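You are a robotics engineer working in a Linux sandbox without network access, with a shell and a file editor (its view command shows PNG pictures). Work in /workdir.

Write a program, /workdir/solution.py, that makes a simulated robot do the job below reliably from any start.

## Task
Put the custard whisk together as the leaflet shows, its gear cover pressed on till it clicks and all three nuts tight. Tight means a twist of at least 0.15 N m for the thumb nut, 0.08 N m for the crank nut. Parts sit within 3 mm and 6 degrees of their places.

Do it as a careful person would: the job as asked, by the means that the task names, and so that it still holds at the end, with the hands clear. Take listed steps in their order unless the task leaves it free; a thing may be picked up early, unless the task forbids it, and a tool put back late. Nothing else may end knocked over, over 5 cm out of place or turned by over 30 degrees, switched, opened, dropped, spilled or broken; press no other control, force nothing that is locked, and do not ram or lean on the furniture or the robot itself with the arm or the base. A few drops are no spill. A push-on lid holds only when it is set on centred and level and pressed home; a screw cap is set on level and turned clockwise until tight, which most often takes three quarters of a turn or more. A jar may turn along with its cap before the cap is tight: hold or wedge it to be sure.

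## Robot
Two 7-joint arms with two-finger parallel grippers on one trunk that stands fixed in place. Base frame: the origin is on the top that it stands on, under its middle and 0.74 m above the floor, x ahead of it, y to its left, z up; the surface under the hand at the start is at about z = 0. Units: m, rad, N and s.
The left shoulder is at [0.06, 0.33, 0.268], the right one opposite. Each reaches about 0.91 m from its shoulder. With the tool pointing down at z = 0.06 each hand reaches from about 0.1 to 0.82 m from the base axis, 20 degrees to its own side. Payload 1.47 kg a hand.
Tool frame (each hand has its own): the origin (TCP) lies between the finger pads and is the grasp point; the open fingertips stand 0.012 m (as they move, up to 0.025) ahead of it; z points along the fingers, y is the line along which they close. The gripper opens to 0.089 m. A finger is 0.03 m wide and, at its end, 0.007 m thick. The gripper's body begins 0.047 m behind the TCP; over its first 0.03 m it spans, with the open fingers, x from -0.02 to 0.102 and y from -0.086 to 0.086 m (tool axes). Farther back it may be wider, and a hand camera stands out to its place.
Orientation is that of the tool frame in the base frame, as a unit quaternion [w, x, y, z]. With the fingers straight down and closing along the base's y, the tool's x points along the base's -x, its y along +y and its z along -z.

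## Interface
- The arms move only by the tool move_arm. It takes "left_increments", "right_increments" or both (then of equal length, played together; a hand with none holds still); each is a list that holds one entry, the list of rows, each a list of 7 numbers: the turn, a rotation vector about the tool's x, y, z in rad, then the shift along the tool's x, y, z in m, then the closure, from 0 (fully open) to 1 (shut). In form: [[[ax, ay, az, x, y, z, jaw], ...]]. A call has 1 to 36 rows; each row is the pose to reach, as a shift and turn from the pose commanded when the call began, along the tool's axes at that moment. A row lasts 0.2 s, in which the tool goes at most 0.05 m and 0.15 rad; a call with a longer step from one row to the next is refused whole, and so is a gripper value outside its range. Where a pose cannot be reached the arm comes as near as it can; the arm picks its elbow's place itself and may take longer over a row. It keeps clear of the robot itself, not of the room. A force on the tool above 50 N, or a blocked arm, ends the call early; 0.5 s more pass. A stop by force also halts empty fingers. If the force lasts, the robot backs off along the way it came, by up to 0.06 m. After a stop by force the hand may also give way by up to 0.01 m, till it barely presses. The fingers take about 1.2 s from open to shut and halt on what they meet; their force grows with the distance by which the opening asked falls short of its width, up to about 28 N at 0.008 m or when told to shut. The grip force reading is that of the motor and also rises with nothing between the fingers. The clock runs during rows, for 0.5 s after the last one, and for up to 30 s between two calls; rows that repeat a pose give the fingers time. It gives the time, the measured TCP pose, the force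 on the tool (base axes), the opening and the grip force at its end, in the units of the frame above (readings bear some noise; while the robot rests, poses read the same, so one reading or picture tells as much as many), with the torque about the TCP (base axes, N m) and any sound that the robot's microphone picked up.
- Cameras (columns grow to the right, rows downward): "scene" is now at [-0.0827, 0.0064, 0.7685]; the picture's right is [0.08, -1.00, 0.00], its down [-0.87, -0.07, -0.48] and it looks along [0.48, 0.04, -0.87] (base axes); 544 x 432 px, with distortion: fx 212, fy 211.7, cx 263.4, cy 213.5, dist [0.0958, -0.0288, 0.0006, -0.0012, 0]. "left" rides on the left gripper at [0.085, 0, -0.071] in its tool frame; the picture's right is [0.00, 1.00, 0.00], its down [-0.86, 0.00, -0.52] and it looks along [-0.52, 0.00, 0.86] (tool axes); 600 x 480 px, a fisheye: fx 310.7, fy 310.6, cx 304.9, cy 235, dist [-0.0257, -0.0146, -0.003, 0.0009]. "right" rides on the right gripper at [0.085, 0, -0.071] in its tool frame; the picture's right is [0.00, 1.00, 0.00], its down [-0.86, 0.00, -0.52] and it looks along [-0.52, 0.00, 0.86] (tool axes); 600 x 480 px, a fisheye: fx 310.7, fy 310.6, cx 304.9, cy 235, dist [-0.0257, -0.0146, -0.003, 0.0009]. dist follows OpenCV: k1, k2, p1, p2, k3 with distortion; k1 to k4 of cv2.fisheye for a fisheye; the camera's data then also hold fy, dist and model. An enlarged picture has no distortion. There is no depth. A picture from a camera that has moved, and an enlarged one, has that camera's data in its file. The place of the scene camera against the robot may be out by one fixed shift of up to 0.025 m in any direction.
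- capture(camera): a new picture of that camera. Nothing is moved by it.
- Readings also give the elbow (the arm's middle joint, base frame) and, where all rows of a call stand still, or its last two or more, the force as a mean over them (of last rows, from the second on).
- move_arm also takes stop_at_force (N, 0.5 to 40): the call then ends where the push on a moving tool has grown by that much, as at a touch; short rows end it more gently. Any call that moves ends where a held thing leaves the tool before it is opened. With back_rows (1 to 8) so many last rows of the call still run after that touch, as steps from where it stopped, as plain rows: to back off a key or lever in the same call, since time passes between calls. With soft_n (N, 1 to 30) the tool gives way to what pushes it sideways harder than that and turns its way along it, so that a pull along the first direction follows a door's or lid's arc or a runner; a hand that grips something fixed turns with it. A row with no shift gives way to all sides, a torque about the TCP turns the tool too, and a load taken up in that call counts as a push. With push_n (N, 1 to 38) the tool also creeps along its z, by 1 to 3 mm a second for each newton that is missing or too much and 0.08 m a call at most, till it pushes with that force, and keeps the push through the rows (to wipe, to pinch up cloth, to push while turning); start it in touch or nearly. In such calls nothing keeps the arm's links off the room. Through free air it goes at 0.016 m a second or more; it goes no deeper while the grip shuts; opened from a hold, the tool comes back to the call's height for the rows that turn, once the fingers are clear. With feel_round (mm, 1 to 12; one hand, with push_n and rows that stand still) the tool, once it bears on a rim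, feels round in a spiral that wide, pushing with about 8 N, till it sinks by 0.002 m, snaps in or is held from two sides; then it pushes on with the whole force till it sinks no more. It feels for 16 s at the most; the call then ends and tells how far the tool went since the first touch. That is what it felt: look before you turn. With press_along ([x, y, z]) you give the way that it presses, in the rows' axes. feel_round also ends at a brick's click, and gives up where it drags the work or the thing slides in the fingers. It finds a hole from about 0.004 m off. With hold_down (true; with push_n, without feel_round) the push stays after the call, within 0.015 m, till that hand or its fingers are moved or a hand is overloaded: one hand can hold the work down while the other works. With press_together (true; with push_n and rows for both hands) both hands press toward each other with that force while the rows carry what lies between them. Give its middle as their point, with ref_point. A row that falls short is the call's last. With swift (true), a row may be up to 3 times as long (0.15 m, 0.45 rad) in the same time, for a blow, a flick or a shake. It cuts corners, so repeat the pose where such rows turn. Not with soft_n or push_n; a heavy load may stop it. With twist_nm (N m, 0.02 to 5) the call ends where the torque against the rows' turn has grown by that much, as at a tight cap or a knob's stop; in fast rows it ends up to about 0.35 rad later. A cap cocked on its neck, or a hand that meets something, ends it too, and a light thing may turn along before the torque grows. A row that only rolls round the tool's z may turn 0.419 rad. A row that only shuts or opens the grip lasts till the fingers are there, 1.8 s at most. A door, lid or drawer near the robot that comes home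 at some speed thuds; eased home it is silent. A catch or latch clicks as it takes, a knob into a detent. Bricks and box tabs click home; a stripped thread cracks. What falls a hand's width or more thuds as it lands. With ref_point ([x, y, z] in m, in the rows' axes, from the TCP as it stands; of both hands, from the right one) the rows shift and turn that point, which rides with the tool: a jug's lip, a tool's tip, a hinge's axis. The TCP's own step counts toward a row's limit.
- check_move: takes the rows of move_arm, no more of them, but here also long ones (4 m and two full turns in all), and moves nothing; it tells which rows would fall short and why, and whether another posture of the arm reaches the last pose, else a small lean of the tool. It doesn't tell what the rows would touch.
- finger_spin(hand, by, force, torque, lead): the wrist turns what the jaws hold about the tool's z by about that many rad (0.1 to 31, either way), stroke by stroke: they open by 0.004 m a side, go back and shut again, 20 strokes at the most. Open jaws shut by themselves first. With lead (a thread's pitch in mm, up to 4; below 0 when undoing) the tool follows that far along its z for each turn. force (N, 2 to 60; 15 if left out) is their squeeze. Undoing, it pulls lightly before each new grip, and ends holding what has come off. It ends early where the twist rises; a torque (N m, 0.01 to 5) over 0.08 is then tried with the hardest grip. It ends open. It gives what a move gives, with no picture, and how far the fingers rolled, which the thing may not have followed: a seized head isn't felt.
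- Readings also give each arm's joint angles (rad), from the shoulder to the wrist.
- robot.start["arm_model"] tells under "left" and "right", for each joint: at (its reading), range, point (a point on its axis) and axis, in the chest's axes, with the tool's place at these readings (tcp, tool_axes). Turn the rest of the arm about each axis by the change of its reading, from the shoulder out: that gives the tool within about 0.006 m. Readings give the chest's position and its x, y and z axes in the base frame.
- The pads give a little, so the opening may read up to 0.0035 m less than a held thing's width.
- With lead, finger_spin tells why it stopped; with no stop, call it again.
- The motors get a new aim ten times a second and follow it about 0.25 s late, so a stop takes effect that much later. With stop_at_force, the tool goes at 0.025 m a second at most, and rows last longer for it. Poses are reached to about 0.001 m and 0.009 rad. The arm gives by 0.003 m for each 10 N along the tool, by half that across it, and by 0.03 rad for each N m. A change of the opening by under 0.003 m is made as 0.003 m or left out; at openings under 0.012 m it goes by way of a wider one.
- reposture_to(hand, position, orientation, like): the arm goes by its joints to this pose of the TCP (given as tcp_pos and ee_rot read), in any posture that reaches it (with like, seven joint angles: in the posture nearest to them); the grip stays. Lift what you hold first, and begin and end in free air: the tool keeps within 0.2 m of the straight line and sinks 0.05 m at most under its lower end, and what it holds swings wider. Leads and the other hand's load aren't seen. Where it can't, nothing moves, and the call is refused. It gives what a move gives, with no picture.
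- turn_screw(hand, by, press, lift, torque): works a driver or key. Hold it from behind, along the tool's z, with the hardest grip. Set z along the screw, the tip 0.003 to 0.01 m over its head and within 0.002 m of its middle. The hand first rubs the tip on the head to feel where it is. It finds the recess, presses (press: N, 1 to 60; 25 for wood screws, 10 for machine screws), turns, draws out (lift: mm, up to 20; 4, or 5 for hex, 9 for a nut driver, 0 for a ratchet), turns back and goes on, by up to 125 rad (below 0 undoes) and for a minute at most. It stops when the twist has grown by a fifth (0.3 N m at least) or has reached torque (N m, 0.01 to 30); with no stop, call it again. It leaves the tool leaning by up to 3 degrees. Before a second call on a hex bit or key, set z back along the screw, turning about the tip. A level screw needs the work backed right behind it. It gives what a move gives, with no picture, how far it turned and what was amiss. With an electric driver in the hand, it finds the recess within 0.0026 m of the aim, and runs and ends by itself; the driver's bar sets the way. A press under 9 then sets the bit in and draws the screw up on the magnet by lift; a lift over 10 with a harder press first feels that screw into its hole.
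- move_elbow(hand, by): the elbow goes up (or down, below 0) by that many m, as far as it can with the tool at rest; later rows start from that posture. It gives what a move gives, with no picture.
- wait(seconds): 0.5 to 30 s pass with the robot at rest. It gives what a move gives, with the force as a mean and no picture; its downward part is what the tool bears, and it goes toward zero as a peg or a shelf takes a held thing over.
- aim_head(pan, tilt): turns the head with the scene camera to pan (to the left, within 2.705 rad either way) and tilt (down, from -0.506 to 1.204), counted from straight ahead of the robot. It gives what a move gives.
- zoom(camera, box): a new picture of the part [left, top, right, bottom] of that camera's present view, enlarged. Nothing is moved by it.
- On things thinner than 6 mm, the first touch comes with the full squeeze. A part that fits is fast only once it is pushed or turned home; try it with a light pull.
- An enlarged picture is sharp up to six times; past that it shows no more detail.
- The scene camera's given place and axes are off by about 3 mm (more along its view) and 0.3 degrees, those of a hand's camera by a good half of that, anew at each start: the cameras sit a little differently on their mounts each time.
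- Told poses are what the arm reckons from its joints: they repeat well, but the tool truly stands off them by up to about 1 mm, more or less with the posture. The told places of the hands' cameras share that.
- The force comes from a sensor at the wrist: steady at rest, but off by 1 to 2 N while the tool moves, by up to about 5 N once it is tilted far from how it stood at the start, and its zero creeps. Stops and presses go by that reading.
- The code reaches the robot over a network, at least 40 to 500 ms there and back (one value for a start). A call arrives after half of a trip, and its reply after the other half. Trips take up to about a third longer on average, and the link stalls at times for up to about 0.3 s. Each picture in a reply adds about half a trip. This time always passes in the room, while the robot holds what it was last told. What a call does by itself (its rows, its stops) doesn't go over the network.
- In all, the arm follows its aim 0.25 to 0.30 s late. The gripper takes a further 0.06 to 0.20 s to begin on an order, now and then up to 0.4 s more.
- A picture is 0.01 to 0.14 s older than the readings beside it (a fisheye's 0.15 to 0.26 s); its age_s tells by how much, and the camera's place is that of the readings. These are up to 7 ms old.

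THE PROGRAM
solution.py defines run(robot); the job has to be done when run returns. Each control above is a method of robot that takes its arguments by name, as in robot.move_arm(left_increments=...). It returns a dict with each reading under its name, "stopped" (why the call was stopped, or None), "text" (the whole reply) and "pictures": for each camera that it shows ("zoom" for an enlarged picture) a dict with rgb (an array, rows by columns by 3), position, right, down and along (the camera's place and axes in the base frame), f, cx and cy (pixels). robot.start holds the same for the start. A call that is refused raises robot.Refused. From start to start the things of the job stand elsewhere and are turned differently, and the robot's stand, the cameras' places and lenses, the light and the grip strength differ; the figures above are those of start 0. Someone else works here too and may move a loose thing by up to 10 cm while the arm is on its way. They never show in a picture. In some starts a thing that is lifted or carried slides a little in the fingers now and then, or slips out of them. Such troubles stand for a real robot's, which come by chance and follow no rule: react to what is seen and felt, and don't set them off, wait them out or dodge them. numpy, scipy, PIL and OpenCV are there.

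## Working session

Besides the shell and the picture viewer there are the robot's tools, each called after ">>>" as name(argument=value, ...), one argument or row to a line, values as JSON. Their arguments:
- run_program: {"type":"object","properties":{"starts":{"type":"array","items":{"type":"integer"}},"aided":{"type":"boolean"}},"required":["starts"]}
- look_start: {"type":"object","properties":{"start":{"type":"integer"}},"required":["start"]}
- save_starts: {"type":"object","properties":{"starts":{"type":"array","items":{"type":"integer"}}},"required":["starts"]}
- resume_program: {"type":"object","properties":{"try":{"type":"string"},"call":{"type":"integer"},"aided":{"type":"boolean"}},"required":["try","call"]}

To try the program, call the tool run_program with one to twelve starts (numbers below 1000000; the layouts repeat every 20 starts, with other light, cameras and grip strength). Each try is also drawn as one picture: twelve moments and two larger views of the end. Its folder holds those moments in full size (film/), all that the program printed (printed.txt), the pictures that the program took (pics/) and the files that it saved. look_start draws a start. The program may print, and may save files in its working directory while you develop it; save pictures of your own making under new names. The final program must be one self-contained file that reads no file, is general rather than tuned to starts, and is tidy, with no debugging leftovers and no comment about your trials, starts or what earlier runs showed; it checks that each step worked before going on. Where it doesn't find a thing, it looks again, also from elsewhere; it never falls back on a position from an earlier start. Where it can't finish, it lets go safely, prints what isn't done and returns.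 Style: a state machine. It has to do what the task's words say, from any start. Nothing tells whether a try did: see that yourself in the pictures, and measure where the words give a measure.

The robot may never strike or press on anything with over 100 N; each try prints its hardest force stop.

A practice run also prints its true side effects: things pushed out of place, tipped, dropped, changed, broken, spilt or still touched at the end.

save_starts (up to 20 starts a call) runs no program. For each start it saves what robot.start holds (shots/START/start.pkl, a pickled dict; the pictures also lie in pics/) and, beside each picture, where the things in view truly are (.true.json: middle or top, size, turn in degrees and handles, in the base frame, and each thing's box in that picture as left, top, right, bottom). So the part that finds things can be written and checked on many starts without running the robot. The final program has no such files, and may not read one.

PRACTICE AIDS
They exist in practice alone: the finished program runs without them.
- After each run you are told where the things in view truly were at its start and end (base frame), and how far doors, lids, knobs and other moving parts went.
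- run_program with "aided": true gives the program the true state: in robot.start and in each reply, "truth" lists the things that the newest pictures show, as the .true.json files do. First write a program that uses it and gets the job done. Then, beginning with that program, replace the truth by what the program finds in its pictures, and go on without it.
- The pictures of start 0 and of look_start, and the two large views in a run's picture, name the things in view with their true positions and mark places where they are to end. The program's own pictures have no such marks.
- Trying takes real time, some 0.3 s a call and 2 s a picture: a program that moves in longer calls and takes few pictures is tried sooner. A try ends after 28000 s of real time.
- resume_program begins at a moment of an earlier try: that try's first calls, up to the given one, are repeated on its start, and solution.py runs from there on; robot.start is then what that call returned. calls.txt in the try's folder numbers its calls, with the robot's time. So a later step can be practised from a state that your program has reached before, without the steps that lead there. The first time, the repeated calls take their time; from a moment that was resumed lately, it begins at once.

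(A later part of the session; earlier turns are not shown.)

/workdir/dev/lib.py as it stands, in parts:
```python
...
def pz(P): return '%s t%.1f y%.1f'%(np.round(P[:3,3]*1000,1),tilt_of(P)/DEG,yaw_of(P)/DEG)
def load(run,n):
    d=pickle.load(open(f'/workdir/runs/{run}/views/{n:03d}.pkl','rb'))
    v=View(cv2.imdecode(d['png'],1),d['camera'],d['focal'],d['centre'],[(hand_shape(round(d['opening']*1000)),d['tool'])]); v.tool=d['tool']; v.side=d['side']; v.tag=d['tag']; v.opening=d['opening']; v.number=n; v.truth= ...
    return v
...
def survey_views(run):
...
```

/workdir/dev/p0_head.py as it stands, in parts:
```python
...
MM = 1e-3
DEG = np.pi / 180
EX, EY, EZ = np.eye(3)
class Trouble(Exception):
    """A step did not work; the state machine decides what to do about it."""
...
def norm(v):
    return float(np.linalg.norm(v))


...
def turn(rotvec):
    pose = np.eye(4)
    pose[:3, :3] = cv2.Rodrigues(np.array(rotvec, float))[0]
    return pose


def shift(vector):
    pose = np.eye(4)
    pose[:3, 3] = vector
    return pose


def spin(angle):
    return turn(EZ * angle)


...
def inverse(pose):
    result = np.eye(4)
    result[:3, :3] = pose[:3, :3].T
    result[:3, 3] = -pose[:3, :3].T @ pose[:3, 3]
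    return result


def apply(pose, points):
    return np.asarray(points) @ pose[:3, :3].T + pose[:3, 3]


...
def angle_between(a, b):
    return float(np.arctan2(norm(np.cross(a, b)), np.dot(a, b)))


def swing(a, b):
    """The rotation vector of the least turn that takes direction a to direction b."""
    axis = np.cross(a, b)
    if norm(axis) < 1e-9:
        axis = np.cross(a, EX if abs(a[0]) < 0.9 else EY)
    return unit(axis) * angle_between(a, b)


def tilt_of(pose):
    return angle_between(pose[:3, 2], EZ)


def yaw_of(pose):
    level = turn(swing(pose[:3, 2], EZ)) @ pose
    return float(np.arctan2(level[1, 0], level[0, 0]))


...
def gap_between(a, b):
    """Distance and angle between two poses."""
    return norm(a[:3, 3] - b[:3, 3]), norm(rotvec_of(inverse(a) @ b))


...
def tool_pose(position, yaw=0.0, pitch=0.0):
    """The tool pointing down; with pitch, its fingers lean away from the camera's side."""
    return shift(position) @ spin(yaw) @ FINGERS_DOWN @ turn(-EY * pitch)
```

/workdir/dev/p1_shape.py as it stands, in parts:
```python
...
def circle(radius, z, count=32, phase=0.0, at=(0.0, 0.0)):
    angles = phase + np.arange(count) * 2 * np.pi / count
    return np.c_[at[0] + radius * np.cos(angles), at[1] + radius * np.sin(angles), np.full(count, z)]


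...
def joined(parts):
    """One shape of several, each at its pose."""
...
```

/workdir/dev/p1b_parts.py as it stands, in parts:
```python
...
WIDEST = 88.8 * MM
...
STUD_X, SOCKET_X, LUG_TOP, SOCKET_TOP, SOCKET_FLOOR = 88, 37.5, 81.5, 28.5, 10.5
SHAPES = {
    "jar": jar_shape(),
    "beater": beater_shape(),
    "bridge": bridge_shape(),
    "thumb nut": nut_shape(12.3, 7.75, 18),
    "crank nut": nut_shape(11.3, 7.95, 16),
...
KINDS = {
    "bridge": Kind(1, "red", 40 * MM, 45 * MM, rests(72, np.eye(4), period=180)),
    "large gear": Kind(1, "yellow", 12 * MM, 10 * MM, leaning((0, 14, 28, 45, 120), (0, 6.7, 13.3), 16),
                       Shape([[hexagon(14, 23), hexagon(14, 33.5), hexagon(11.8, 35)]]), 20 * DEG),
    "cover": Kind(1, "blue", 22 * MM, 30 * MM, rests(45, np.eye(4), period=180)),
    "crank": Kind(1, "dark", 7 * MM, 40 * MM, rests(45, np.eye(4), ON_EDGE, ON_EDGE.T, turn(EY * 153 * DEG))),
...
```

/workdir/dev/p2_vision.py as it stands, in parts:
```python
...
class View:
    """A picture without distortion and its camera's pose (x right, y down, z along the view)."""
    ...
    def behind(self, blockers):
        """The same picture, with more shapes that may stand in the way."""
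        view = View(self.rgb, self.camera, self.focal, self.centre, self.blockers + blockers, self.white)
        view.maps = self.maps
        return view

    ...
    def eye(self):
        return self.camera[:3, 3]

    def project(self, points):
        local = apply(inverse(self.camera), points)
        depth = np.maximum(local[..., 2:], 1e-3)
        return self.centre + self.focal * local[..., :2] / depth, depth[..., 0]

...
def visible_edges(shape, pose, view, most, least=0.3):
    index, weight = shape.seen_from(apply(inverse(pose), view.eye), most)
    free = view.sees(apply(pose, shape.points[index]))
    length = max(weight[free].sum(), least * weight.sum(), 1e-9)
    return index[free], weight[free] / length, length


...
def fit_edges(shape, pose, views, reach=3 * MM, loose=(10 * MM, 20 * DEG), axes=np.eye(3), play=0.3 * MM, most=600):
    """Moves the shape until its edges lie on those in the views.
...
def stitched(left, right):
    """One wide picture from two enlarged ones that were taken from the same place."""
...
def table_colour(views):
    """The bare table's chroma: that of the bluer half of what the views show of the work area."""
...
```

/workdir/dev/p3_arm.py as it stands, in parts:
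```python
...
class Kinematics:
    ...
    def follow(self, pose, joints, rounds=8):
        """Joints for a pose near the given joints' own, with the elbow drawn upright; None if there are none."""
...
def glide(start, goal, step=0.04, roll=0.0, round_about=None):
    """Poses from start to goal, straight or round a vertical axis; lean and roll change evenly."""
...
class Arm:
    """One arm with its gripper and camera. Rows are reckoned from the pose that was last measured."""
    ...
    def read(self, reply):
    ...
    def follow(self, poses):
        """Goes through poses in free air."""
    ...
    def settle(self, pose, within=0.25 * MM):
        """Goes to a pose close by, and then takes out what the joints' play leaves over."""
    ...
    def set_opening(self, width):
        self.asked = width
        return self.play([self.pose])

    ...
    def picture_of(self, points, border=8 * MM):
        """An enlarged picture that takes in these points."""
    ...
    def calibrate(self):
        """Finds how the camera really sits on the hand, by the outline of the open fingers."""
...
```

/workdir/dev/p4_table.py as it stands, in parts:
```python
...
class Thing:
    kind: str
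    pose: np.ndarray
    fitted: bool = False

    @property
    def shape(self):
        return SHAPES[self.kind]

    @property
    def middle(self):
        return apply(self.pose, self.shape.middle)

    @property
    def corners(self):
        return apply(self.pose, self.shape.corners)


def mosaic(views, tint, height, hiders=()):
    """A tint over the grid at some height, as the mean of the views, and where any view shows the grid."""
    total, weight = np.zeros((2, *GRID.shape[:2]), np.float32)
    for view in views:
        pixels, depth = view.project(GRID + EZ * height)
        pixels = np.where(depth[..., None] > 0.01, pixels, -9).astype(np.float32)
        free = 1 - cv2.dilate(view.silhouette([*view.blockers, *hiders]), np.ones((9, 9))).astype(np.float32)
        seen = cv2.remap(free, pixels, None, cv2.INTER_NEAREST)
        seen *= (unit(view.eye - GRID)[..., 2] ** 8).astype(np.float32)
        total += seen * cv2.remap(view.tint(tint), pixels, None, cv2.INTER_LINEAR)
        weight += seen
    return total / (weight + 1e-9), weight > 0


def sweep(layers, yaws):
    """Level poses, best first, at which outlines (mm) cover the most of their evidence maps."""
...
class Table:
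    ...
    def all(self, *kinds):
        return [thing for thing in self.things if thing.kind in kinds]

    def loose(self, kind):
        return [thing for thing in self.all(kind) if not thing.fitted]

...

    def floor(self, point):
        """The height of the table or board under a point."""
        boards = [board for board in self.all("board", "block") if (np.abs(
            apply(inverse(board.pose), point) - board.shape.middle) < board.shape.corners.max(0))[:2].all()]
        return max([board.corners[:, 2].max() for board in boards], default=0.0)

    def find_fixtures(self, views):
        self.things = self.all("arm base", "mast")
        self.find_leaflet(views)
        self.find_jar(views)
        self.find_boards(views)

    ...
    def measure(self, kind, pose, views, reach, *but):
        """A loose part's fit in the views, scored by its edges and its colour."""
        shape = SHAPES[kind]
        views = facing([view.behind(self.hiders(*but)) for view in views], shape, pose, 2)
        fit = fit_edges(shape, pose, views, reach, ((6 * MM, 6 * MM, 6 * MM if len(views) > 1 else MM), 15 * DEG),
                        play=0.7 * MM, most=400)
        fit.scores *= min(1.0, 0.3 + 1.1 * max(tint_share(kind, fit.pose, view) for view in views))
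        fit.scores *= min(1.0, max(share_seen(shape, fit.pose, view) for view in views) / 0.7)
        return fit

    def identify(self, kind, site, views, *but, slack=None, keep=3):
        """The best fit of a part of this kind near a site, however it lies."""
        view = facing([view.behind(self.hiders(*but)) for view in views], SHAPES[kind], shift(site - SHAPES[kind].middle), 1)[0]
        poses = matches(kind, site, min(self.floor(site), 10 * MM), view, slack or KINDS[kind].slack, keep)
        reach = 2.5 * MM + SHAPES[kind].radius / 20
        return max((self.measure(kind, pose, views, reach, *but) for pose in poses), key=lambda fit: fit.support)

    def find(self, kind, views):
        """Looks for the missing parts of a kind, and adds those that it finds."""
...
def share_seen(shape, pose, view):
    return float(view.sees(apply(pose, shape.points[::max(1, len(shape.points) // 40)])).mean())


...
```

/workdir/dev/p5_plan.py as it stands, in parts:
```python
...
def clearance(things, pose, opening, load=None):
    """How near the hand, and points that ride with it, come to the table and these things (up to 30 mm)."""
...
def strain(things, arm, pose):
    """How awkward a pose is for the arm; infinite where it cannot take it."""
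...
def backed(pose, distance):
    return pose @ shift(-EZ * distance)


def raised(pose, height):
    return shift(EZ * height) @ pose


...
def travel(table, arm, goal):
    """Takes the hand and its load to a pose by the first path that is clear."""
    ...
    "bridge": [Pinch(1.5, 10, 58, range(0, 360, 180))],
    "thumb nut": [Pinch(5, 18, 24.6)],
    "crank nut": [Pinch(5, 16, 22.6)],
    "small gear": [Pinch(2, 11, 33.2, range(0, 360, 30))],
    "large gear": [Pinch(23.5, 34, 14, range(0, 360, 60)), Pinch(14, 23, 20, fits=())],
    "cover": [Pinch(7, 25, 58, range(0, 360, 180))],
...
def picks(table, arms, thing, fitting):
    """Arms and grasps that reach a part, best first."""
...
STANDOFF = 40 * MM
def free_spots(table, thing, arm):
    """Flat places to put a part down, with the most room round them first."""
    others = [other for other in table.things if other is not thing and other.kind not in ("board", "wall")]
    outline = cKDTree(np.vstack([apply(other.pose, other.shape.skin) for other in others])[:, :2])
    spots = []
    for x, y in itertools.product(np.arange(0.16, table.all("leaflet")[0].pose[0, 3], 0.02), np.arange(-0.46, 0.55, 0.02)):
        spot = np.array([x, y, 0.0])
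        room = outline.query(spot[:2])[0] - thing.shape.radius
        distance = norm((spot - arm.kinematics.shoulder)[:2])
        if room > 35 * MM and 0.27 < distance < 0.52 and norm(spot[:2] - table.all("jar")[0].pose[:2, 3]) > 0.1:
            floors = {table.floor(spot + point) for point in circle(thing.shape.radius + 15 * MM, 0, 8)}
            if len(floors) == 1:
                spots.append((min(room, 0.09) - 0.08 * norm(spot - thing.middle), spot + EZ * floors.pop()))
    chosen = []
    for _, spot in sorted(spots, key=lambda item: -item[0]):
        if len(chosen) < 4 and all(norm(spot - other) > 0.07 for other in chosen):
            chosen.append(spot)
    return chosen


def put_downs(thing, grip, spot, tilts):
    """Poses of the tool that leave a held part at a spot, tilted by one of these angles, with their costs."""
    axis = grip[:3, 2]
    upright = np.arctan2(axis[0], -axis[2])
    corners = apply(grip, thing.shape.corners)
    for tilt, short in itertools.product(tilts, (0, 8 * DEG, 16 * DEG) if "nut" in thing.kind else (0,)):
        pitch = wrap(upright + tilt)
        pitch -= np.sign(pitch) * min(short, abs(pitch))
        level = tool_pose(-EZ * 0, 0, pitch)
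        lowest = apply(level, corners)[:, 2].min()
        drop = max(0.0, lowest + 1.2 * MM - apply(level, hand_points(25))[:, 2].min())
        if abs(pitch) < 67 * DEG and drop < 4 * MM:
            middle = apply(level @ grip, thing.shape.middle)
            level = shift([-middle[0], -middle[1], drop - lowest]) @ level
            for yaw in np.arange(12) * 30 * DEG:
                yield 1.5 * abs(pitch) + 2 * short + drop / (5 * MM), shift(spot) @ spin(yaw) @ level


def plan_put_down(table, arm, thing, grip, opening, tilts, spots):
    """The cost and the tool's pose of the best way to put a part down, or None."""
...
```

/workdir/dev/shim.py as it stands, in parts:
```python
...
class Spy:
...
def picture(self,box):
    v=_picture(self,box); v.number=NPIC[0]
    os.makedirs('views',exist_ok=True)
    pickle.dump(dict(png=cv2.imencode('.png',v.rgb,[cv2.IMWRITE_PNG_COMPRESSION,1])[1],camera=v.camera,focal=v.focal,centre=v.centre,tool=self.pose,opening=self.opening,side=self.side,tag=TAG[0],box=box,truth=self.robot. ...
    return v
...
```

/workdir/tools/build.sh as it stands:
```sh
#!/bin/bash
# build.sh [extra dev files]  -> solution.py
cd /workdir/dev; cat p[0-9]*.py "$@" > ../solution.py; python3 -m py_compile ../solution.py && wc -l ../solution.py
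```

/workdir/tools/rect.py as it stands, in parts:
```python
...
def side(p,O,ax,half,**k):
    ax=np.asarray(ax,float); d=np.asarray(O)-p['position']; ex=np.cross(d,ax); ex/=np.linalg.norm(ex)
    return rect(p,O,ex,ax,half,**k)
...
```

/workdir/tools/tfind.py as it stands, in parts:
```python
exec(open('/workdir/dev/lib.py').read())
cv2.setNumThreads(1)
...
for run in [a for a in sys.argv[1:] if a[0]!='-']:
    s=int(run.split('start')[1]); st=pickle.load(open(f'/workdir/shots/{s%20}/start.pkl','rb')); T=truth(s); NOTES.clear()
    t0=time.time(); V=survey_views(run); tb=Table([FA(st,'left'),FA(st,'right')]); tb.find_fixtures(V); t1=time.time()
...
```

```bash
cd /workdir/dev && python3 - <<'E'
def sub(f,a,b,c=1):
    s=open(f).read(); assert a in s,(f,a); open(f,'w').write(s.replace(a,b,c))
sub('p5_plan.py','upright = np.arctan2(axis[0], -axis[2])','upright = np.arctan2(-axis[0], -axis[2])')
sub('p5_plan.py','tool_pose(-EZ * 0, 0, pitch)','tool_pose(np.zeros(3), 0, pitch)')
sub('p4_table.py','''    fitted: bool = False
''','''    seat: np.ndarray = None
    looks: list = field(default_factory=list)
''')
sub('p4_table.py','if not thing.fitted]','if thing.seat is None]')
sub('p4_table.py','''        fit = fit_edges(shape, pose, views, reach, ((6 * MM, 6 * MM, 6 * MM if len(views) > 1 else MM), 15 * DEG),
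                        play=0.7 * MM, most=400)''','''        sure_of_depth = len(views) > 1 or norm(views[0].eye - pose[:3, 3]) < 0.3
        fit = fit_edges(shape, pose, views, reach, ((6 * MM, 6 * MM, 6 * MM if sure_of_depth else MM), 15 * DEG),
                        play=0.7 * MM, most=400)''')
sub('p4_table.py','''    def floor(self, point):''','''    @property
    def jar(self):
        return self.all("jar")[0]

    @property
    def fitted(self):
        return [thing for thing in self.things if thing.seat is not None]

    def move_jar(self, pose):
        self.jar.pose = pose
        for thing in self.fitted:
            thing.pose = pose @ thing.seat

    def whisk(self):
        """The jar and what is mounted on it, as one shape."""
        return joined([(self.jar.shape, np.eye(4)), *((thing.shape, thing.seat) for thing in self.fitted
                                                      if thing.kind in ("bridge", "thumb nut", "cover"))])

    def levelled(self, kind, pose):
        """The pose made exactly level, if the part lies flat as nearly as can be seen."""
        shape = SHAPES[kind]
        up = EZ * np.sign(pose[2, 2])
        if angle_between(pose[:3, 2], up) * np.ptp(shape.corners[:, :2], axis=0).max() > 2.5 * MM:
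            return pose
        middle = apply(pose, shape.middle)
        return shift(middle) @ turn(swing(pose[:3, 2], up)) @ shift(-middle) @ pose

    def floor(self, point):''')
sub('p5_plan.py','table.all("jar")[0].pose','table.jar.pose')
E
cat > p6_job.py <<'E'
# ---------------------------------------------------------------------------------------------
# The leaflet's steps
# ---------------------------------------------------------------------------------------------

@dataclass(eq=False)
class Step:
    """A part's place in the jar's frame (mm), the height over it where it meets its peg or socket, the gap
    above that from which both are seen, and the turns (degrees) at which it fits."""
    kind: str
    x: float
    z: float
    entry: float
    gap: float
    yaws: range
    part: Thing = None

    def seat(self, yaw):
        return shift([self.x * MM, 0, self.z * MM]) @ spin(yaw)

    @property
    def hover(self):
        return (self.entry + self.gap) * MM


def leaflet_steps():
    any_turn = range(0, 360, 15)
    return [*(Step("beater", side * SOCKET_X, SOCKET_FLOOR, 18, 6, any_turn) for side in (-1, 1)),
            Step("bridge", 0, LUG_TOP, 31, 6, range(0, 360, 180)),
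            *(Step("thumb nut", side * STUD_X, 91.5, 13.5, 11, any_turn) for side in (-1, 1)),
            *(Step("small gear", side * SOCKET_X, 95.5, 17, 19, range(0, 360, 90)) for side in (-1, 1)),
            Step("large gear", 0, 95.5, 48.3, 27, range(0, 360, 60)),
            Step("cover", 0, 91.5, 52.3, 6, range(0, 360, 180)),
            Step("crank", 0, 118.5, 25.3, 14, range(0, 360, 180)),
            Step("crank nut", 0, 130.5, 13.3, 11, any_turn)]


RELEASE = 9 * MM
SURVEY_Y = {"left": (0.60, 0.43, 0.25), "right": (-0.48, -0.30, -0.12)}


def survey_pose(side, y):
    return tool_pose([0.33, y, 0.30], 90 * DEG if side == "left" else -90 * DEG, -15 * DEG)


class Job:
    """The state machine. Each state is a method that returns the next state's name."""

    def __init__(self, robot):
        self.robot = robot
        self.arms = [Arm(robot, side) for side in ("left", "right")]
        self.table = Table(self.arms)
        self.steps = leaflet_steps()
        self.arm = self.step = self.thing = self.grasp = self.views = None
        self.fitting = False

    # ----- moving about -----

    def use(self, arm):
        """Makes this the working arm, with the other one out of its way."""
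        for other in self.arms:
            if other is not arm:
                self.park(other)
        self.arm = arm

    def park(self, arm):
        pose = survey_pose(arm.side, SURVEY_Y[arm.side][0])
        if gap_between(arm.pose, pose)[0] > 20 * MM:
            travel(self.table, arm, pose)

    # ----- states -----

    def survey(self):
        views = []
        for arm in self.arms:
            self.use(arm) if views else None
            arm.asked, own = WIDEST, []
            for y in SURVEY_Y[arm.side][::-1] if arm.side == "left" else SURVEY_Y[arm.side][::-1]:
                travel(self.table, arm, survey_pose(arm.side, y))
                if arm.mount is arm.told_mount:
                    arm.calibrate()
                own.append(stitched(arm.picture([75, 30, 320, 275]), arm.picture([290, 30, 535, 275])))
            arm.white = table_colour(own)
            for view in own:
                view.white = arm.white
            views += own
        self.table.find_fixtures(views)
        for kind in KINDS:
            self.table.find(kind, views)
        return "choose"

    def choose(self):
        self.step = next((step for step in self.steps if step.part is None), None)
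        if self.step is None:
            return "finish"
        loose = self.table.loose(self.step.kind)
        if not loose:
            raise Trouble(f"no {self.step.kind} is to be seen")
        self.thing = min(loose, key=lambda thing: tilt_of(thing.pose) + norm(thing.middle - self.table.jar.middle))
        return "look"

    def viewpoint(self, point, distance, shape, pose, *but, arms=None, avoid=()):
        """The arm and the pose from which a shape is best seen."""
        options = []
        hiders = self.table.hiders(*but)
        for arm, yaw, pitch in itertools.product(arms or self.arms, np.arange(12) * 30 * DEG, np.radians([10, -20, 35])):
            tool = backed(tool_pose(point, yaw, pitch), distance)
            if norm((tool[:3, 3] - arm.kinematics.shoulder)[:2]) > 0.68:
                continue
            view = View(arm.lens["rgb"], tool @ arm.mount, 200, (300, 240), hiders)
            cost = 5 * (1 - share_seen(shape, pose, view)) + abs(pitch - 10 * DEG) + 0.25 * gap_between(arm.pose, tool)[1]
            cost += 2 * norm(point - arm.kinematics.shoulder) + 0.3 * (arm is not self.arm)
            cost += sum(max(0.0, 2 - 25 * norm(view.eye - eye)) for eye in avoid)
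            options.append((cost, arm, tool))
        best = (np.inf, None, None)
        for cost, arm, tool in sorted(options, key=lambda option: option[0]):
            if cost < best[0] and clearance(self.table.things, tool, WIDEST) > 20 * MM:
                best = min(best, (cost + strain(self.table.things, arm, tool), arm, tool), key=lambda option: option[0])
        if best[1] is None:
            raise Trouble("there is no place to look from")
        self.use(best[1])
        self.arm.asked = WIDEST
        travel(self.table, self.arm, best[2])

    def look(self):
        thing = self.thing
        self.viewpoint(thing.middle, 0.085 + 0.5 * thing.shape.radius, thing.shape, thing.pose, thing, avoid=thing.looks)
        view = self.arm.picture_of(thing.corners, 14 * MM)
        thing.looks.append(view.eye)
        fit = self.table.identify(thing.kind, thing.middle, [view], thing)
        fit = max(fit, self.table.measure(thing.kind, thing.pose, [view], 3 * MM, thing), key=lambda fit: fit.support)
        fit = self.table.measure(thing.kind, fit.pose, [view], 1.2 * MM, thing)
        note("look " + thing.kind, fit, [view])
        if fit.score < 0.15:
            raise Trouble(f"the {thing.kind} is not where it was")
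        thing.pose = self.table.levelled(thing.kind, fit.pose)
        self.views = [view]
        return "plan"

    def mountings(self, arm, grip, width):
        """Costs and seats at which the arm can mount the step's part, held like this; best first."""
        others = [other for other in self.table.things if other is not self.thing]
        options = []
        for yaw in np.radians(self.step.yaws):
            seat = self.step.seat(yaw)
            tool = self.table.jar.pose @ seat @ inverse(grip)
            room = [clearance(others, raised(tool, up), width + RELEASE) for up in (0, 12 * MM, self.step.hover)]
            if min(room) > 0.8 * MM:
                cost = max(strain(others, arm, raised(tool, up)) for up in (0, self.step.hover))
                options.append((cost + 5 * MM / room[1] + 10 * MM / room[2] + angle_between(tool[:3, 2], -EZ), seat))
        return sorted((option for option in options if option[0] < np.inf), key=lambda option: option[0])

    def plan(self):
        thing, best = self.thing, (np.inf, None, None)
        for cost, arm, grasp in picks(self.table, self.arms, thing, True)[:30]:
            if cost < best[0] - 0.8:
                for more, _ in self.mountings(arm, inverse(grasp.pose), grasp.width)[:1]:
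                    best = min(best, (cost + more, arm, grasp), key=lambda option: option[0])
        self.fitting = best[1] is not None
        if not self.fitting:
            spots = {arm: free_spots(self.table, thing, arm) for arm in self.arms}
            for cost, arm, grasp in picks(self.table, self.arms, thing, False)[:60]:
                if cost < best[0] - 0.8:
                    down = plan_put_down(self.table, arm, thing, inverse(grasp.pose), grasp.width + RELEASE,
                                         self.next_tilts(), spots[arm])
                    if down:
                        best = min(best, (cost + down[0], arm, grasp), key=lambda option: option[0])
        if best[1] is None:
            raise Trouble(f"the {thing.kind} cannot be taken as it lies")
        self.use(best[1])
        self.grasp = best[2]
        say("plan", self.arm.side, "fitting", self.fitting, "cost %.2f pitch %.0f open %.0f" % (best[0], self.grasp.pitch / DEG, self.grasp.opening / MM), pz(thing.pose @ self.grasp.pose))
        return "pick"

    def next_tilts(self):
        """A part that is upside down is first laid on its side."""
        return (np.pi / 2, -np.pi / 2) if tilt_of(self.thing.pose) > 125 * DEG else (0.0,)

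    def pick(self):
        arm, thing, grasp = self.arm, self.thing, self.grasp
        arm.asked = min(max(grasp.opening, 60 * MM), WIDEST)
        travel(self.table, arm, backed(thing.pose @ grasp.pose, STANDOFF))
        view = arm.picture_of(thing.corners)
        fit = self.table.measure(thing.kind, thing.pose, [view], 3 * MM, thing)
        fit = self.table.measure(thing.kind, fit.pose, [view, *self.views], 1.2 * MM, thing)
        note("pick " + thing.kind, fit, [view])
        if fit.scores.min() < 0.12:
            raise Trouble(f"the {thing.kind} is not where it was")
        thing.pose = self.table.levelled(thing.kind, fit.pose)
        goal = thing.pose @ grasp.pose
        arm.set_opening(grasp.opening)
        arm.settle(backed(goal, 25 * MM), 0.6 * MM)
        arm.play(glide(arm.pose, goal, 3 * MM) + [goal], stop_at_force=6)
        if gap_between(arm.pose, goal)[0] > 3 * MM:
            raise Trouble(f"the hand met something on its way to the {thing.kind}")
        arm.settle(goal, 0.35 * MM)
        arm.set_opening(0.0)
        arm.load, arm.grip = thing, inverse(grasp.pose)
        if not -4.5 * MM < arm.opening - grasp.width < 2 * MM:
            raise Trouble(f"the fingers did not close on the {thing.kind}")
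        arm.follow(glide(arm.pose, raised(arm.pose, 8 * MM), 4 * MM) + glide(raised(arm.pose, 8 * MM), raised(arm.pose, 40 * MM), 10 * MM))
        self.check_hold()
        return "align" if self.fitting else "put_down"

    def check_hold(self):
        if self.arm.opening < self.grasp.width - 5 * MM:
            raise Trouble(f"the {self.thing.kind} slipped out of the fingers")

    def measure_grip(self, view):
        """How the part sits in the fingers now."""
        arm, thing = self.arm, self.thing
        pose = arm.pose @ arm.grip
        for reach in (4 * MM, 1.2 * MM):
            fit = fit_edges(thing.shape, pose, [view], reach, ((3 * MM, 0.5 * MM, 1.5 * MM), (0.7 * DEG, 4 * DEG, 2 * DEG)),
                            arm.pose[:3, :3], play=0.01 * MM)
            pose = fit.pose
        note("held " + thing.kind, fit, [view], thing.shape)
        say("   grip change", pz(self.grasp.pose @ inverse(arm.pose) @ pose), "in tool", (inverse(arm.pose) @ pose - inverse(self.grasp.pose))[:3, 3] / MM)
        arm.grip, thing.pose = inverse(arm.pose) @ pose, pose

    def measure_whisk(self, view):
        shape, pose = self.table.whisk(), self.table.jar.pose
        view = view.behind([(thing.shape, thing.pose) for thing in self.table.things
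                            if thing is self.arm.load or thing.kind in ("small gear", "large gear", "crank") and thing.seat is not None])
        for reach in (4 * MM, 1.2 * MM):
            fit = fit_edges(shape, pose, [view], reach, ((4 * MM, 4 * MM, MM), (0.15 * DEG, 0.15 * DEG, 2 * DEG)), play=0.01 * MM, most=2500)
            pose = fit.pose
        note("whisk", fit, [view], shape)
        self.table.move_jar(shift(pose[:3, 3]) @ spin(yaw_of(pose)) if False else pose)

    def put_down(self):
        arm, thing = self.arm, self.thing
        down = plan_put_down(self.table, arm, thing, arm.grip, self.grasp.width + RELEASE, self.next_tilts(),
                             free_spots(self.table, thing, arm))
        if down is None:
            raise Trouble(f"there is no place to put the {thing.kind} down")
        goal = down[1]
        travel(self.table, arm, raised(goal, 15 * MM))
        self.check_hold()
        arm.play(glide(arm.pose, raised(goal, -MM), 1.5 * MM) + [raised(goal, -MM)], stop_at_force=4)
        thing.pose = arm.pose @ arm.grip
        self.let_go()
        thing.looks = []
        return "look"

    def let_go(self):
        arm = self.arm
        arm.set_opening(self.grasp.width + RELEASE)
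        arm.load = None
        arm.follow(glide(arm.pose, backed(arm.pose, 8 * MM), 4 * MM) + glide(backed(arm.pose, 8 * MM), backed(arm.pose, STANDOFF), 12 * MM))

    def align(self):
        arm, step = self.arm, self.step
        options = self.mountings(arm, arm.grip, self.grasp.width)
        if not options:
            raise Trouble(f"the {step.kind} cannot be mounted as it is held")
        self.seat = options[0][1]
        travel(self.table, arm, raised(self.goal(), step.hover))
        for _ in range(3):
            self.check_hold()
            peg = apply(self.table.jar.pose @ self.seat, circle(0.03, 0.5 * step.entry * MM, 4))
            view = arm.picture_of(np.vstack([apply(arm.pose @ arm.grip, self.thing.shape.corners), peg]))
            self.measure_grip(view)
            self.measure_whisk(view)
            distance, angle = gap_between(arm.pose, raised(self.goal(), step.hover))
            say("   off by %.2f mm %.2f deg" % (distance / MM, angle / DEG), (raised(self.goal(), step.hover) - arm.pose)[:3, 3] / MM)
            if distance < 2 * MM and angle < 2 * DEG:
                break
            arm.settle(raised(self.goal(), step.hover), MM)
        return "insert"

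    def goal(self):
        """The tool's pose at which the held part is in its seat."""
        return self.table.jar.pose @ self.seat @ inverse(self.arm.grip)

    def height(self):
        """How far the held part is over its seat."""
        return self.arm.pose[2, 3] - self.goal()[2, 3]

    def insert(self):
        arm, step = self.arm, self.step
        arm.settle(raised(self.goal(), step.entry * MM + 3 * MM), 0.2 * MM)
        TAG[0] = "entry"; arm.picture_of(apply(arm.pose @ arm.grip, self.thing.shape.corners))
        path = glide(arm.pose, raised(self.goal(), -2 * MM), 2 * MM)
        arm.play(path, stop_at_force=5)
        say("   height %.1f" % (self.height() / MM))
        TAG[0] = "in"; arm.picture_of(apply(arm.pose @ arm.grip, self.thing.shape.corners))
        if "nut" in step.kind:
            return "screw"
        if self.height() > 2 * MM:
            arm.play([arm.pose] * 3, push_n=10, feel_round=4)
            say("   height %.1f" % (self.height() / MM))
        if step.kind == "cover":
            arm.play([arm.pose] * 10, push_n=25)
            say("   height %.1f" % (self.height() / MM))
        return "release"

    def screw(self):
        arm = self.arm
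        for _ in range(6):
            reply = arm.read(self.robot.finger_spin(hand=arm.side, by=31, lead=1.0, torque=0.2 if self.step.kind == "thumb nut" else 0.11))
            say("   height %.1f" % (self.height() / MM))
            TAG[0] = "spun"; arm.picture_of(apply(arm.pose @ arm.grip, self.thing.shape.corners), 20 * MM)
            if self.height() < 1.5 * MM or reply["stopped"]:
                break
        return "release"

    def release(self):
        self.let_go()
        self.step.part, self.thing.seat = self.thing, self.seat
        self.table.move_jar(self.table.jar.pose)
        TAG[0] = "done"; self.arm.picture_of(self.table.jar.corners)
        return "choose"

    def finish(self):
        for arm in self.arms:
            self.park(arm)
        return None


E
cat > x_run.py <<'E'
RESUME=None
#RESUME
def note(name,fit,views=None,shape=None):
    say('  ',name,np.round(fit.scores,2),pz(fit.pose))
    if views:
        shape=shape or SHAPES[name.split(' ',1)[1]]
        for v in views:
            im=(255*(v.rgb[:,:,::-1]/255.)**0.7).astype(np.uint8).copy(); idx,w,_=visible_edges(shape,fit.pose,v,1200)
            for p in v.project(apply(fit.pose,shape.points[idx]))[0]: cv2.circle(im,(int(p[0]*16),int(p[1]*16)),10,(0,255,0),-1,cv2.LINE_AA,4)
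            cv2.putText(im,'%d %s %.2f'%(NPIC[0]-1,name,fit.score),(3,16),0,0.6,(0,255,255),2); os.makedirs('fits',exist_ok=True)
            cv2.imwrite('fits/%03d_%s.jpg'%(NPIC[0]-1,name.replace(' ','_')),im)
def checkpoint(job,state):
    r=job.robot; job.robot=None
    for a in job.arms: a.robot=None
    for v in job.views or []: v.maps.clear(); v.blockers=[]
    os.makedirs('ck',exist_ok=True)
    d=dict(job.__dict__); pickle.dump((cloud(d),state,NCALL[0],NPIC[0]),open('ck/%04d.pkl'%NCALL[0],'wb'))
    job.robot=r
    for a in job.arms: a.robot=r
CLS=lambda:{c.__name__:c for c in (Arm,Kinematics,Table,Thing,Step,Grasp,View)}
def cloud(o,memo=None):
    memo={} if memo is None else memo
    if id(o) in memo: return memo[id(o)]
    if type(o).__name__ in CLS():
        d=memo[id(o)]={'__c':type(o).__name__}; d.update({k:cloud(v,memo) for k,v in o.__dict__.items()}); return d
    if isinstance(o,dict): return {k:cloud(v,memo) for k,v in o.items()}
    if isinstance(o,list): return [cloud(v,memo) for v in o]
    return o
def solid(o,memo):
    if id(o) in memo: return memo[id(o)]
    if isinstance(o,dict) and '__c' in o:
        x=memo[id(o)]=object.__new__(CLS()[o['__c']]); x.__dict__.update({k:solid(v,memo) for k,v in o.items() if k!='__c'}); return x
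    if isinstance(o,dict): return {k:solid(v,memo) for k,v in o.items()}
    if isinstance(o,list): return [solid(v,memo) for v in o]
    return o
def restore(path,robot):
    d,state,NCALL[0],NPIC[0]=pickle.load(open(path,'rb')); job=object.__new__(Job); job.__dict__.update(solid(d,{})); job.robot=robot
    for a in job.arms: a.robot=robot
    fresh=leaflet_steps()
    for s,f in zip(job.steps,fresh): s.__dict__.update({k:v for k,v in f.__dict__.items() if k not in ('part','tries')})
    return job,state
def run(robot):
    import traceback
    cv2.setNumThreads(1)
    robot=Spy(robot)
    job,state=restore(RESUME,robot) if RESUME else (Job(robot),'survey')
    try:
        while state:
            TAG[0]=state; say('==',state,job.step.kind if job.step else '','call',NCALL[0]); checkpoint(job,state)
            state=getattr(job,state)()
    except Exception:
        say(traceback.format_exc()[-900:]); print('stopped in',state)
E
cd .. && tools/build.sh shim.py x_run.py && cat > /tmp/t1.py <<'E'
exec(open('/workdir/dev/lib.py').read())
def say(*a): print(*a)
class FR:
    def __init__(s,st): s.start=st
for run in sys.argv[1:]:
    s=int(run.split('start')[1]); st=pickle.load(open(f'/workdir/shots/{s%20}/start.pkl','rb'))
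    job=Job(FR(st)); V=survey_views(run); tb=job.table; tb.find_fixtures(V)
    for k in KINDS: tb.find(k,V)
    job.use=lambda arm: setattr(job,'arm',arm)
    print(run)
    for step in job.steps:
        job.step=step; L=tb.loose(step.kind)
        if not L: continue
        job.thing=L[0]; t=time.time(); print(' ',step.kind,pz(job.thing.pose),end=' ')
        try: job.plan()
        except Trouble as e: print(e)
        print('     %.1fs'%(time.time()-t)) if time.time()-t>3 else 0
        step.part=job.thing; job.thing.seat=step.seat(0); tb.move_jar(tb.jar.pose)
E
python3 /tmp/t1.py 007_start0 007_start13 007_start19
```

```text
1743 ../solution.py
007_start0
  beater [267.7 340.8  10.1] t0.1 y0.5 plan left fitting True cost 2.87 pitch 20 open 26 [272.1 341.2 104.4] t159.9 y-173.4
     12.4s
  beater [310.  383.5  25.3] t94.3 y72.4 plan left fitting True cost 4.50 pitch -70 open 26 [332.5 470.   34.9] t155.7 y-104.6
  bridge [469.5 324.1   7.5] t3.9 y176.4 plan left fitting True cost 3.01 pitch 0 open 76 [471.  324.2  28.7] t176.1 y-170.9
  thumb nut [199.  489.1   0.1] t4.4 y69.5 plan left fitting False cost 3.25 pitch 20 open 43 [201.8 493.3  29.3] t162.8 y-122.1
     5.4s
  thumb nut [389.7 427.1  12.2] t1.2 y1.8 plan left fitting True cost 3.33 pitch 0 open 43 [389.9 426.5  40.6] t178.8 y-72.6
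     8.3s
  small gear [ 269.9 -210.4    6.5] t7.6 y18.8 plan right fitting True cost 4.48 pitch 0 open 51 [ 273.3 -212.    34.2] t172.4 y169.0
  small gear [ 246.6 -103.1    3.4] t24.5 y98.2 plan right fitting False cost 3.37 pitch 10 open 51 [244.4 -95.5  29.3] t165.4 y116.5
     3.8s
  large gear [ 285.8 -400.1    3. ] t16.0 y-59.7 plan right fitting True cost 3.74 pitch 0 open 32 [ 288.2 -412.8   48.2] t164.0 y81.4
  cover [ 400.5 -228.     7. ] t0.8 y11.6 plan right fitting True cost 2.93 pitch 0 open 76 [ 400.5 -228.3   33.7] t179.2 y-10.2
  crank [ 158.1 -146.5    8.6] t11.7 y-131.2 plan left fitting True cost 3.96 pitch 0 open 42 [ 153.1 -147.5   33.5] t168.3 y-26.2
  crank nut [ 477.3 -319.6   -4.8] t15.6 y1.2 plan right fitting False cost 3.14 pitch -10 open 41 [ 482.1 -318.7   26.4] t174.4 y-169.5
007_start13
  beater [383.6 184.6  20.2] t92.0 y127.4 the beater cannot be taken as it lies
  beater [215.9 339.2  10.9] t0.2 y-0.1 plan left fitting True cost 2.80 pitch 20 open 26 [220.4 339.4 105.2] t159.9 y179.8
     15.9s
  bridge [320.  404.5   9.5] t0.3 y95.1 plan left fitting True cost 3.29 pitch 0 open 76 [320.1 404.4  32.8] t179.7 y139.8
  thumb nut [325.3 211.4  14.3] t5.9 y-119.7 plan left fitting True cost 3.08 pitch 0 open 43 [324.2 208.7  42.5] t174.1 y-112.2
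     4.3s
  thumb nut [125.3 210.4   0.2] t3.7 y-4.4 plan right fitting True cost 3.78 pitch 0 open 43 [123.4 209.3  33.5] t176.3 y-74.7
  small gear [ 281.5 -240.4   12.8] t5.0 y83.9 plan right fitting True cost 3.34 pitch 0 open 51 [ 283.6 -239.9   37.7] t175.0 y34.0
  small gear [180.   79.3   3.5] t2.4 y16.7 plan right fitting True cost 3.27 pitch 0 open 51 [178.9  79.3  28.4] t177.6 y-24.2
  large gear [ 393.2 -335.4    6.3] t16.8 y47.3 plan right fitting True cost 3.65 pitch 0 open 32 [ 406.6 -333.3   51.3] t163.2 y-149.5
  cover [ 111.8 -107.9    8.8] t5.6 y150.4 plan left fitting True cost 3.13 pitch 0 open 76 [ 109.3 -107.7   35.4] t174.4 y-159.3
  crank [ 148.8 -376.5   15. ] t87.9 y-20.2 plan right fitting False cost 5.29 pitch -60 open 39 [ 190.9 -427.2   30.1] t151.9 y86.7
  crank nut [ 305.9 -419.6    2.8] t18.5 y179.9 plan right fitting False cost 3.03 pitch 20 open 41 [ 303.4 -421.1   29.4] t178.5 y-149.4
     3.5s
007_start19
  beater [326.  207.7  28.7] t90.4 y86.5 the beater cannot be taken as it lies
  beater [185.8 365.8   9.5] t68.9 y-14.4 plan left fitting True cost 4.91 pitch -60 open 26 [260.8 340.5  53.2] t171.1 y161.4
  bridge [419.4 391.1   8.8] t0.2 y2.8 plan left fitting True cost 2.69 pitch 0 open 76 [419.4 391.2  30. ] t179.8 y23.9
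  thumb nut [281.4 183.5  11. ] t0.9 y55.2 plan left fitting True cost 3.10 pitch 0 open 43 [281.6 183.1  39.4] t179.1 y-59.8
     13.0s
  thumb nut [264.8 422.    9.3] t91.1 y104.1 plan left fitting False cost 5.76 pitch -70 open 43 [260.8 440.8  29.2] t158.9 y-78.1
  small gear [ 317.1 -290.3   11.3] t5.0 y127.4 plan right fitting True cost 3.65 pitch 0 open 51 [ 317.3 -288.1   37.2] t175.0 y-137.6
  small gear [ 269.6 -157.9   11.2] t4.1 y13.2 plan left fitting True cost 3.19 pitch 0 open 51 [ 270.2 -159.5   36.2] t175.9 y118.7
  large gear [ 355.5 -366.8    9.8] t8.0 y-0.4 plan right fitting True cost 3.58 pitch 0 open 32 [ 353.5 -373.    56.3] t172.0 y84.0
  cover [ 423.5 -207.3   10.9] t0.9 y91.5 plan right fitting True cost 2.87 pitch 0 open 76 [ 423.2 -207.6   37.6] t179.1 y5.1
  crank [ 444.5 -352.6   11.8] t1.4 y32.1 plan right fitting True cost 3.22 pitch 0 open 42 [ 444.3 -352.    37.2] t178.6 y3.4
  crank nut [ 407.3 -458.8   -0.5] t1.0 y2.0 plan right fitting True cost 3.17 pitch 0 open 41 [ 407.6 -459.2   28. ] t179.0 y133.0
     9.9s
```

>>> run_program(
  starts=[10,3,18],
)

```text
start 10: the program ran to its end; ended at 131 s after 61 calls; force stops 0; side effects: cw board a is still touched; picture: runs/008_start10/film.png
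truly, at the start (base frame, m): whisk jar middle [0.378, 0.069, 0.053], turned -89.0 degrees; whisk bridge middle [0.478, 0.392, 0.041], turned 12.0 degrees; beater middle [0.222, 0.194, 0.051], turned 45.0 degrees; small gear middle [0.588, -0.339, 0.006], turned 9.0 degrees; beater middle [0.392, 0.318, 0.025], turned 95.0 degrees; small gear middle [0.336, -0.253, 0.016], turned -43.0 degrees; large gear middle [0.439, -0.161, 0.028], turned -36.0 degrees; crank middle [0.333, -0.107, 0.03], turned -44.0 degrees; thumb nut middle [0.211, 0.257, 0.009], turned 85.0 degrees; thumb nut middle [0.262, 0.121, 0.009], turned -148.0 degrees; gear cover middle [0.318, -0.424, 0.013], turned 2.0 degrees; crank nut middle [0.275, -0.343, 0.018], turned -162.0 degrees; gear board middle [0.355, -0.223, 0.005], turned -88.0 degrees; whisk leaflet middle [0.621, 0.043, 0.133], turned -88.0 degrees; beater board middle [0.368, 0.325, 0.014], turned -90.0 degrees
truly, at the end (base frame, m): whisk jar middle [0.378, 0.069, 0.053], turned -89.0 degrees; whisk bridge middle [0.478, 0.392, 0.041], turned 12.0 degrees; beater middle [0.379, 0.032, 0.061], turned -28.0 degrees; small gear middle [0.588, -0.339, 0.006], turned 9.0 degrees; beater middle [0.392, 0.318, 0.025], turned 95.0 degrees; small gear middle [0.336, -0.253, 0.016], turned -43.0 degrees; large gear middle [0.439, -0.161, 0.028], turned -36.0 degrees; crank middle [0.333, -0.107, 0.03], turned -44.0 degrees; thumb nut middle [0.211, 0.257, 0.009], turned 85.0 degrees; thumb nut middle [0.262, 0.121, 0.009], turned -148.0 degrees; gear cover middle [0.318, -0.424, 0.013], turned 2.0 degrees; crank nut middle [0.275, -0.343, 0.018], turned -162.0 degrees; beater board middle [0.368, 0.325, 0.014], turned -90.0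 degrees; whisk leaflet middle [0.621, 0.043, 0.133], turned -88.0 degrees; gear board middle [0.355, -0.223, 0.005], turned -88.0 degrees
stopped in pick

start 3: the program ran to its end; ended at 111 s after 52 calls; force stops 0; side effects: none; picture: runs/008_start3/film.png
truly, at the start (base frame, m): whisk jar middle [0.331, 0.096, 0.053], turned 120.0 degrees; whisk bridge middle [0.29, 0.558, 0.031], turned -178.0 degrees; beater middle [0.483, 0.229, 0.051], turned 100.0 degrees; small gear middle [0.384, -0.405, 0.006], turned -12.0 degrees; beater middle [0.421, 0.346, 0.025], turned 179.0 degrees; small gear middle [0.354, -0.148, 0.016], turned -96.0 degrees; large gear middle [0.363, -0.248, 0.028], turned 65.0 degrees; crank middle [0.243, -0.08, 0.03], turned 44.0 degrees; thumb nut middle [0.36, 0.485, 0.019], turned 45.0 degrees; thumb nut middle [0.346, 0.291, 0.019], turned -87.0 degrees; gear cover middle [0.449, -0.117, 0.023], turned -84.0 degrees; crank nut middle [0.48, -0.224, 0.018], turned -125.0 degrees; whisk leaflet middle [0.621, 0.121, 0.133], turned -91.0 degrees; gear board middle [0.368, -0.175, 0.005], turned -90.0 degrees; beater board middle [0.368, 0.375, 0.014], turned -90.0 degrees
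truly, at the end (base frame, m): whisk jar middle [0.331, 0.096, 0.053], turned 120.0 degrees; whisk bridge middle [0.29, 0.558, 0.031], turned -178.0 degrees; beater middle [0.35, 0.064, 0.061], turned 150.0 degrees; small gear middle [0.384, -0.405, 0.006], turned -12.0 degrees; beater middle [0.421, 0.346, 0.025], turned 179.0 degrees; small gear middle [0.354, -0.148, 0.016], turned -96.0 degrees; large gear middle [0.363, -0.248, 0.028], turned 65.0 degrees; crank middle [0.243, -0.08, 0.03], turned 44.0 degrees; thumb nut middle [0.36, 0.485, 0.019], turned 45.0 degrees; thumb nut middle [0.346, 0.291, 0.019], turned -87.0 degrees; gear cover middle [0.449, -0.117, 0.023], turned -84.0 degrees; crank nut middle [0.48, -0.224, 0.018], turned -125.0 degrees; beater board middle [0.368, 0.375, 0.014], turned -90.0 degrees; whisk leaflet middle [0.621, 0.121, 0.133], turned -91.0 degrees; gear board middle [0.368, -0.175, 0.005], turned -90.0 degrees
stopped in plan

start 18: the program ran to its end; ended at 819 s after 266 calls; force stops 0; side effects: none; picture: runs/008_start18/film.png
truly, at the start (base frame, m): whisk jar middle [0.334, 0.047, 0.053], turned 106.0 degrees; whisk bridge middle [0.439, 0.448, 0.041], turned 73.0 degrees; beater middle [0.264, 0.448, 0.025], turned 78.0 degrees; small gear middle [0.156, -0.042, 0.006], turned -81.0 degrees; beater middle [0.314, 0.369, 0.061], turned 96.0 degrees; small gear middle [0.352, -0.225, 0.016], turned 107.0 degrees; large gear middle [0.217, -0.226, 0.018], turned 171.0 degrees; crank middle [0.475, -0.32, 0.03], turned 75.0 degrees; thumb nut middle [0.265, 0.342, 0.019], turned 32.0 degrees; thumb nut middle [0.302, 0.236, 0.019], turned 96.0 degrees; gear cover middle [0.337,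 -0.405, 0.018], turned 36.0 degrees; crank nut middle [0.517, -0.232, 0.008], turned 47.0 degrees; whisk leaflet middle [0.619, 0.07, 0.133], turned -91.0 degrees; gear board middle [0.368, -0.225, 0.005], turned -90.0 degrees; beater board middle [0.365, 0.36, 0.014], turned -84.0 degrees
truly, at the end (base frame, m): whisk jar middle [0.331, 0.046, 0.053], turned 104.0 degrees; whisk bridge middle [0.332, 0.046, 0.113], turned 105.0 degrees; beater middle [0.322, 0.082, 0.061], turned 154.0 degrees; small gear middle [0.34, 0.009, 0.114], turned -71.0 degrees; beater middle [0.341, 0.009, 0.061], turned 127.0 degrees; small gear middle [0.322, 0.082, 0.114], turned 104.0 degrees; large gear middle [0.146, -0.247, 0.018], turned 172.0 degrees; crank middle [0.475, -0.32, 0.03], turned 75.0 degrees; thumb nut middle [0.309, 0.131, 0.101], turned -125.0 degrees; thumb nut middle [0.353, -0.039, 0.101], turned -169.0 degrees; gear cover middle [0.337, -0.405, 0.018], turned 36.0 degrees; crank nut middle [0.517, -0.232, 0.008], turned 47.0 degrees; gear board middle [0.368, -0.225, 0.005], turned -90.0 degrees
stopped in pick
```

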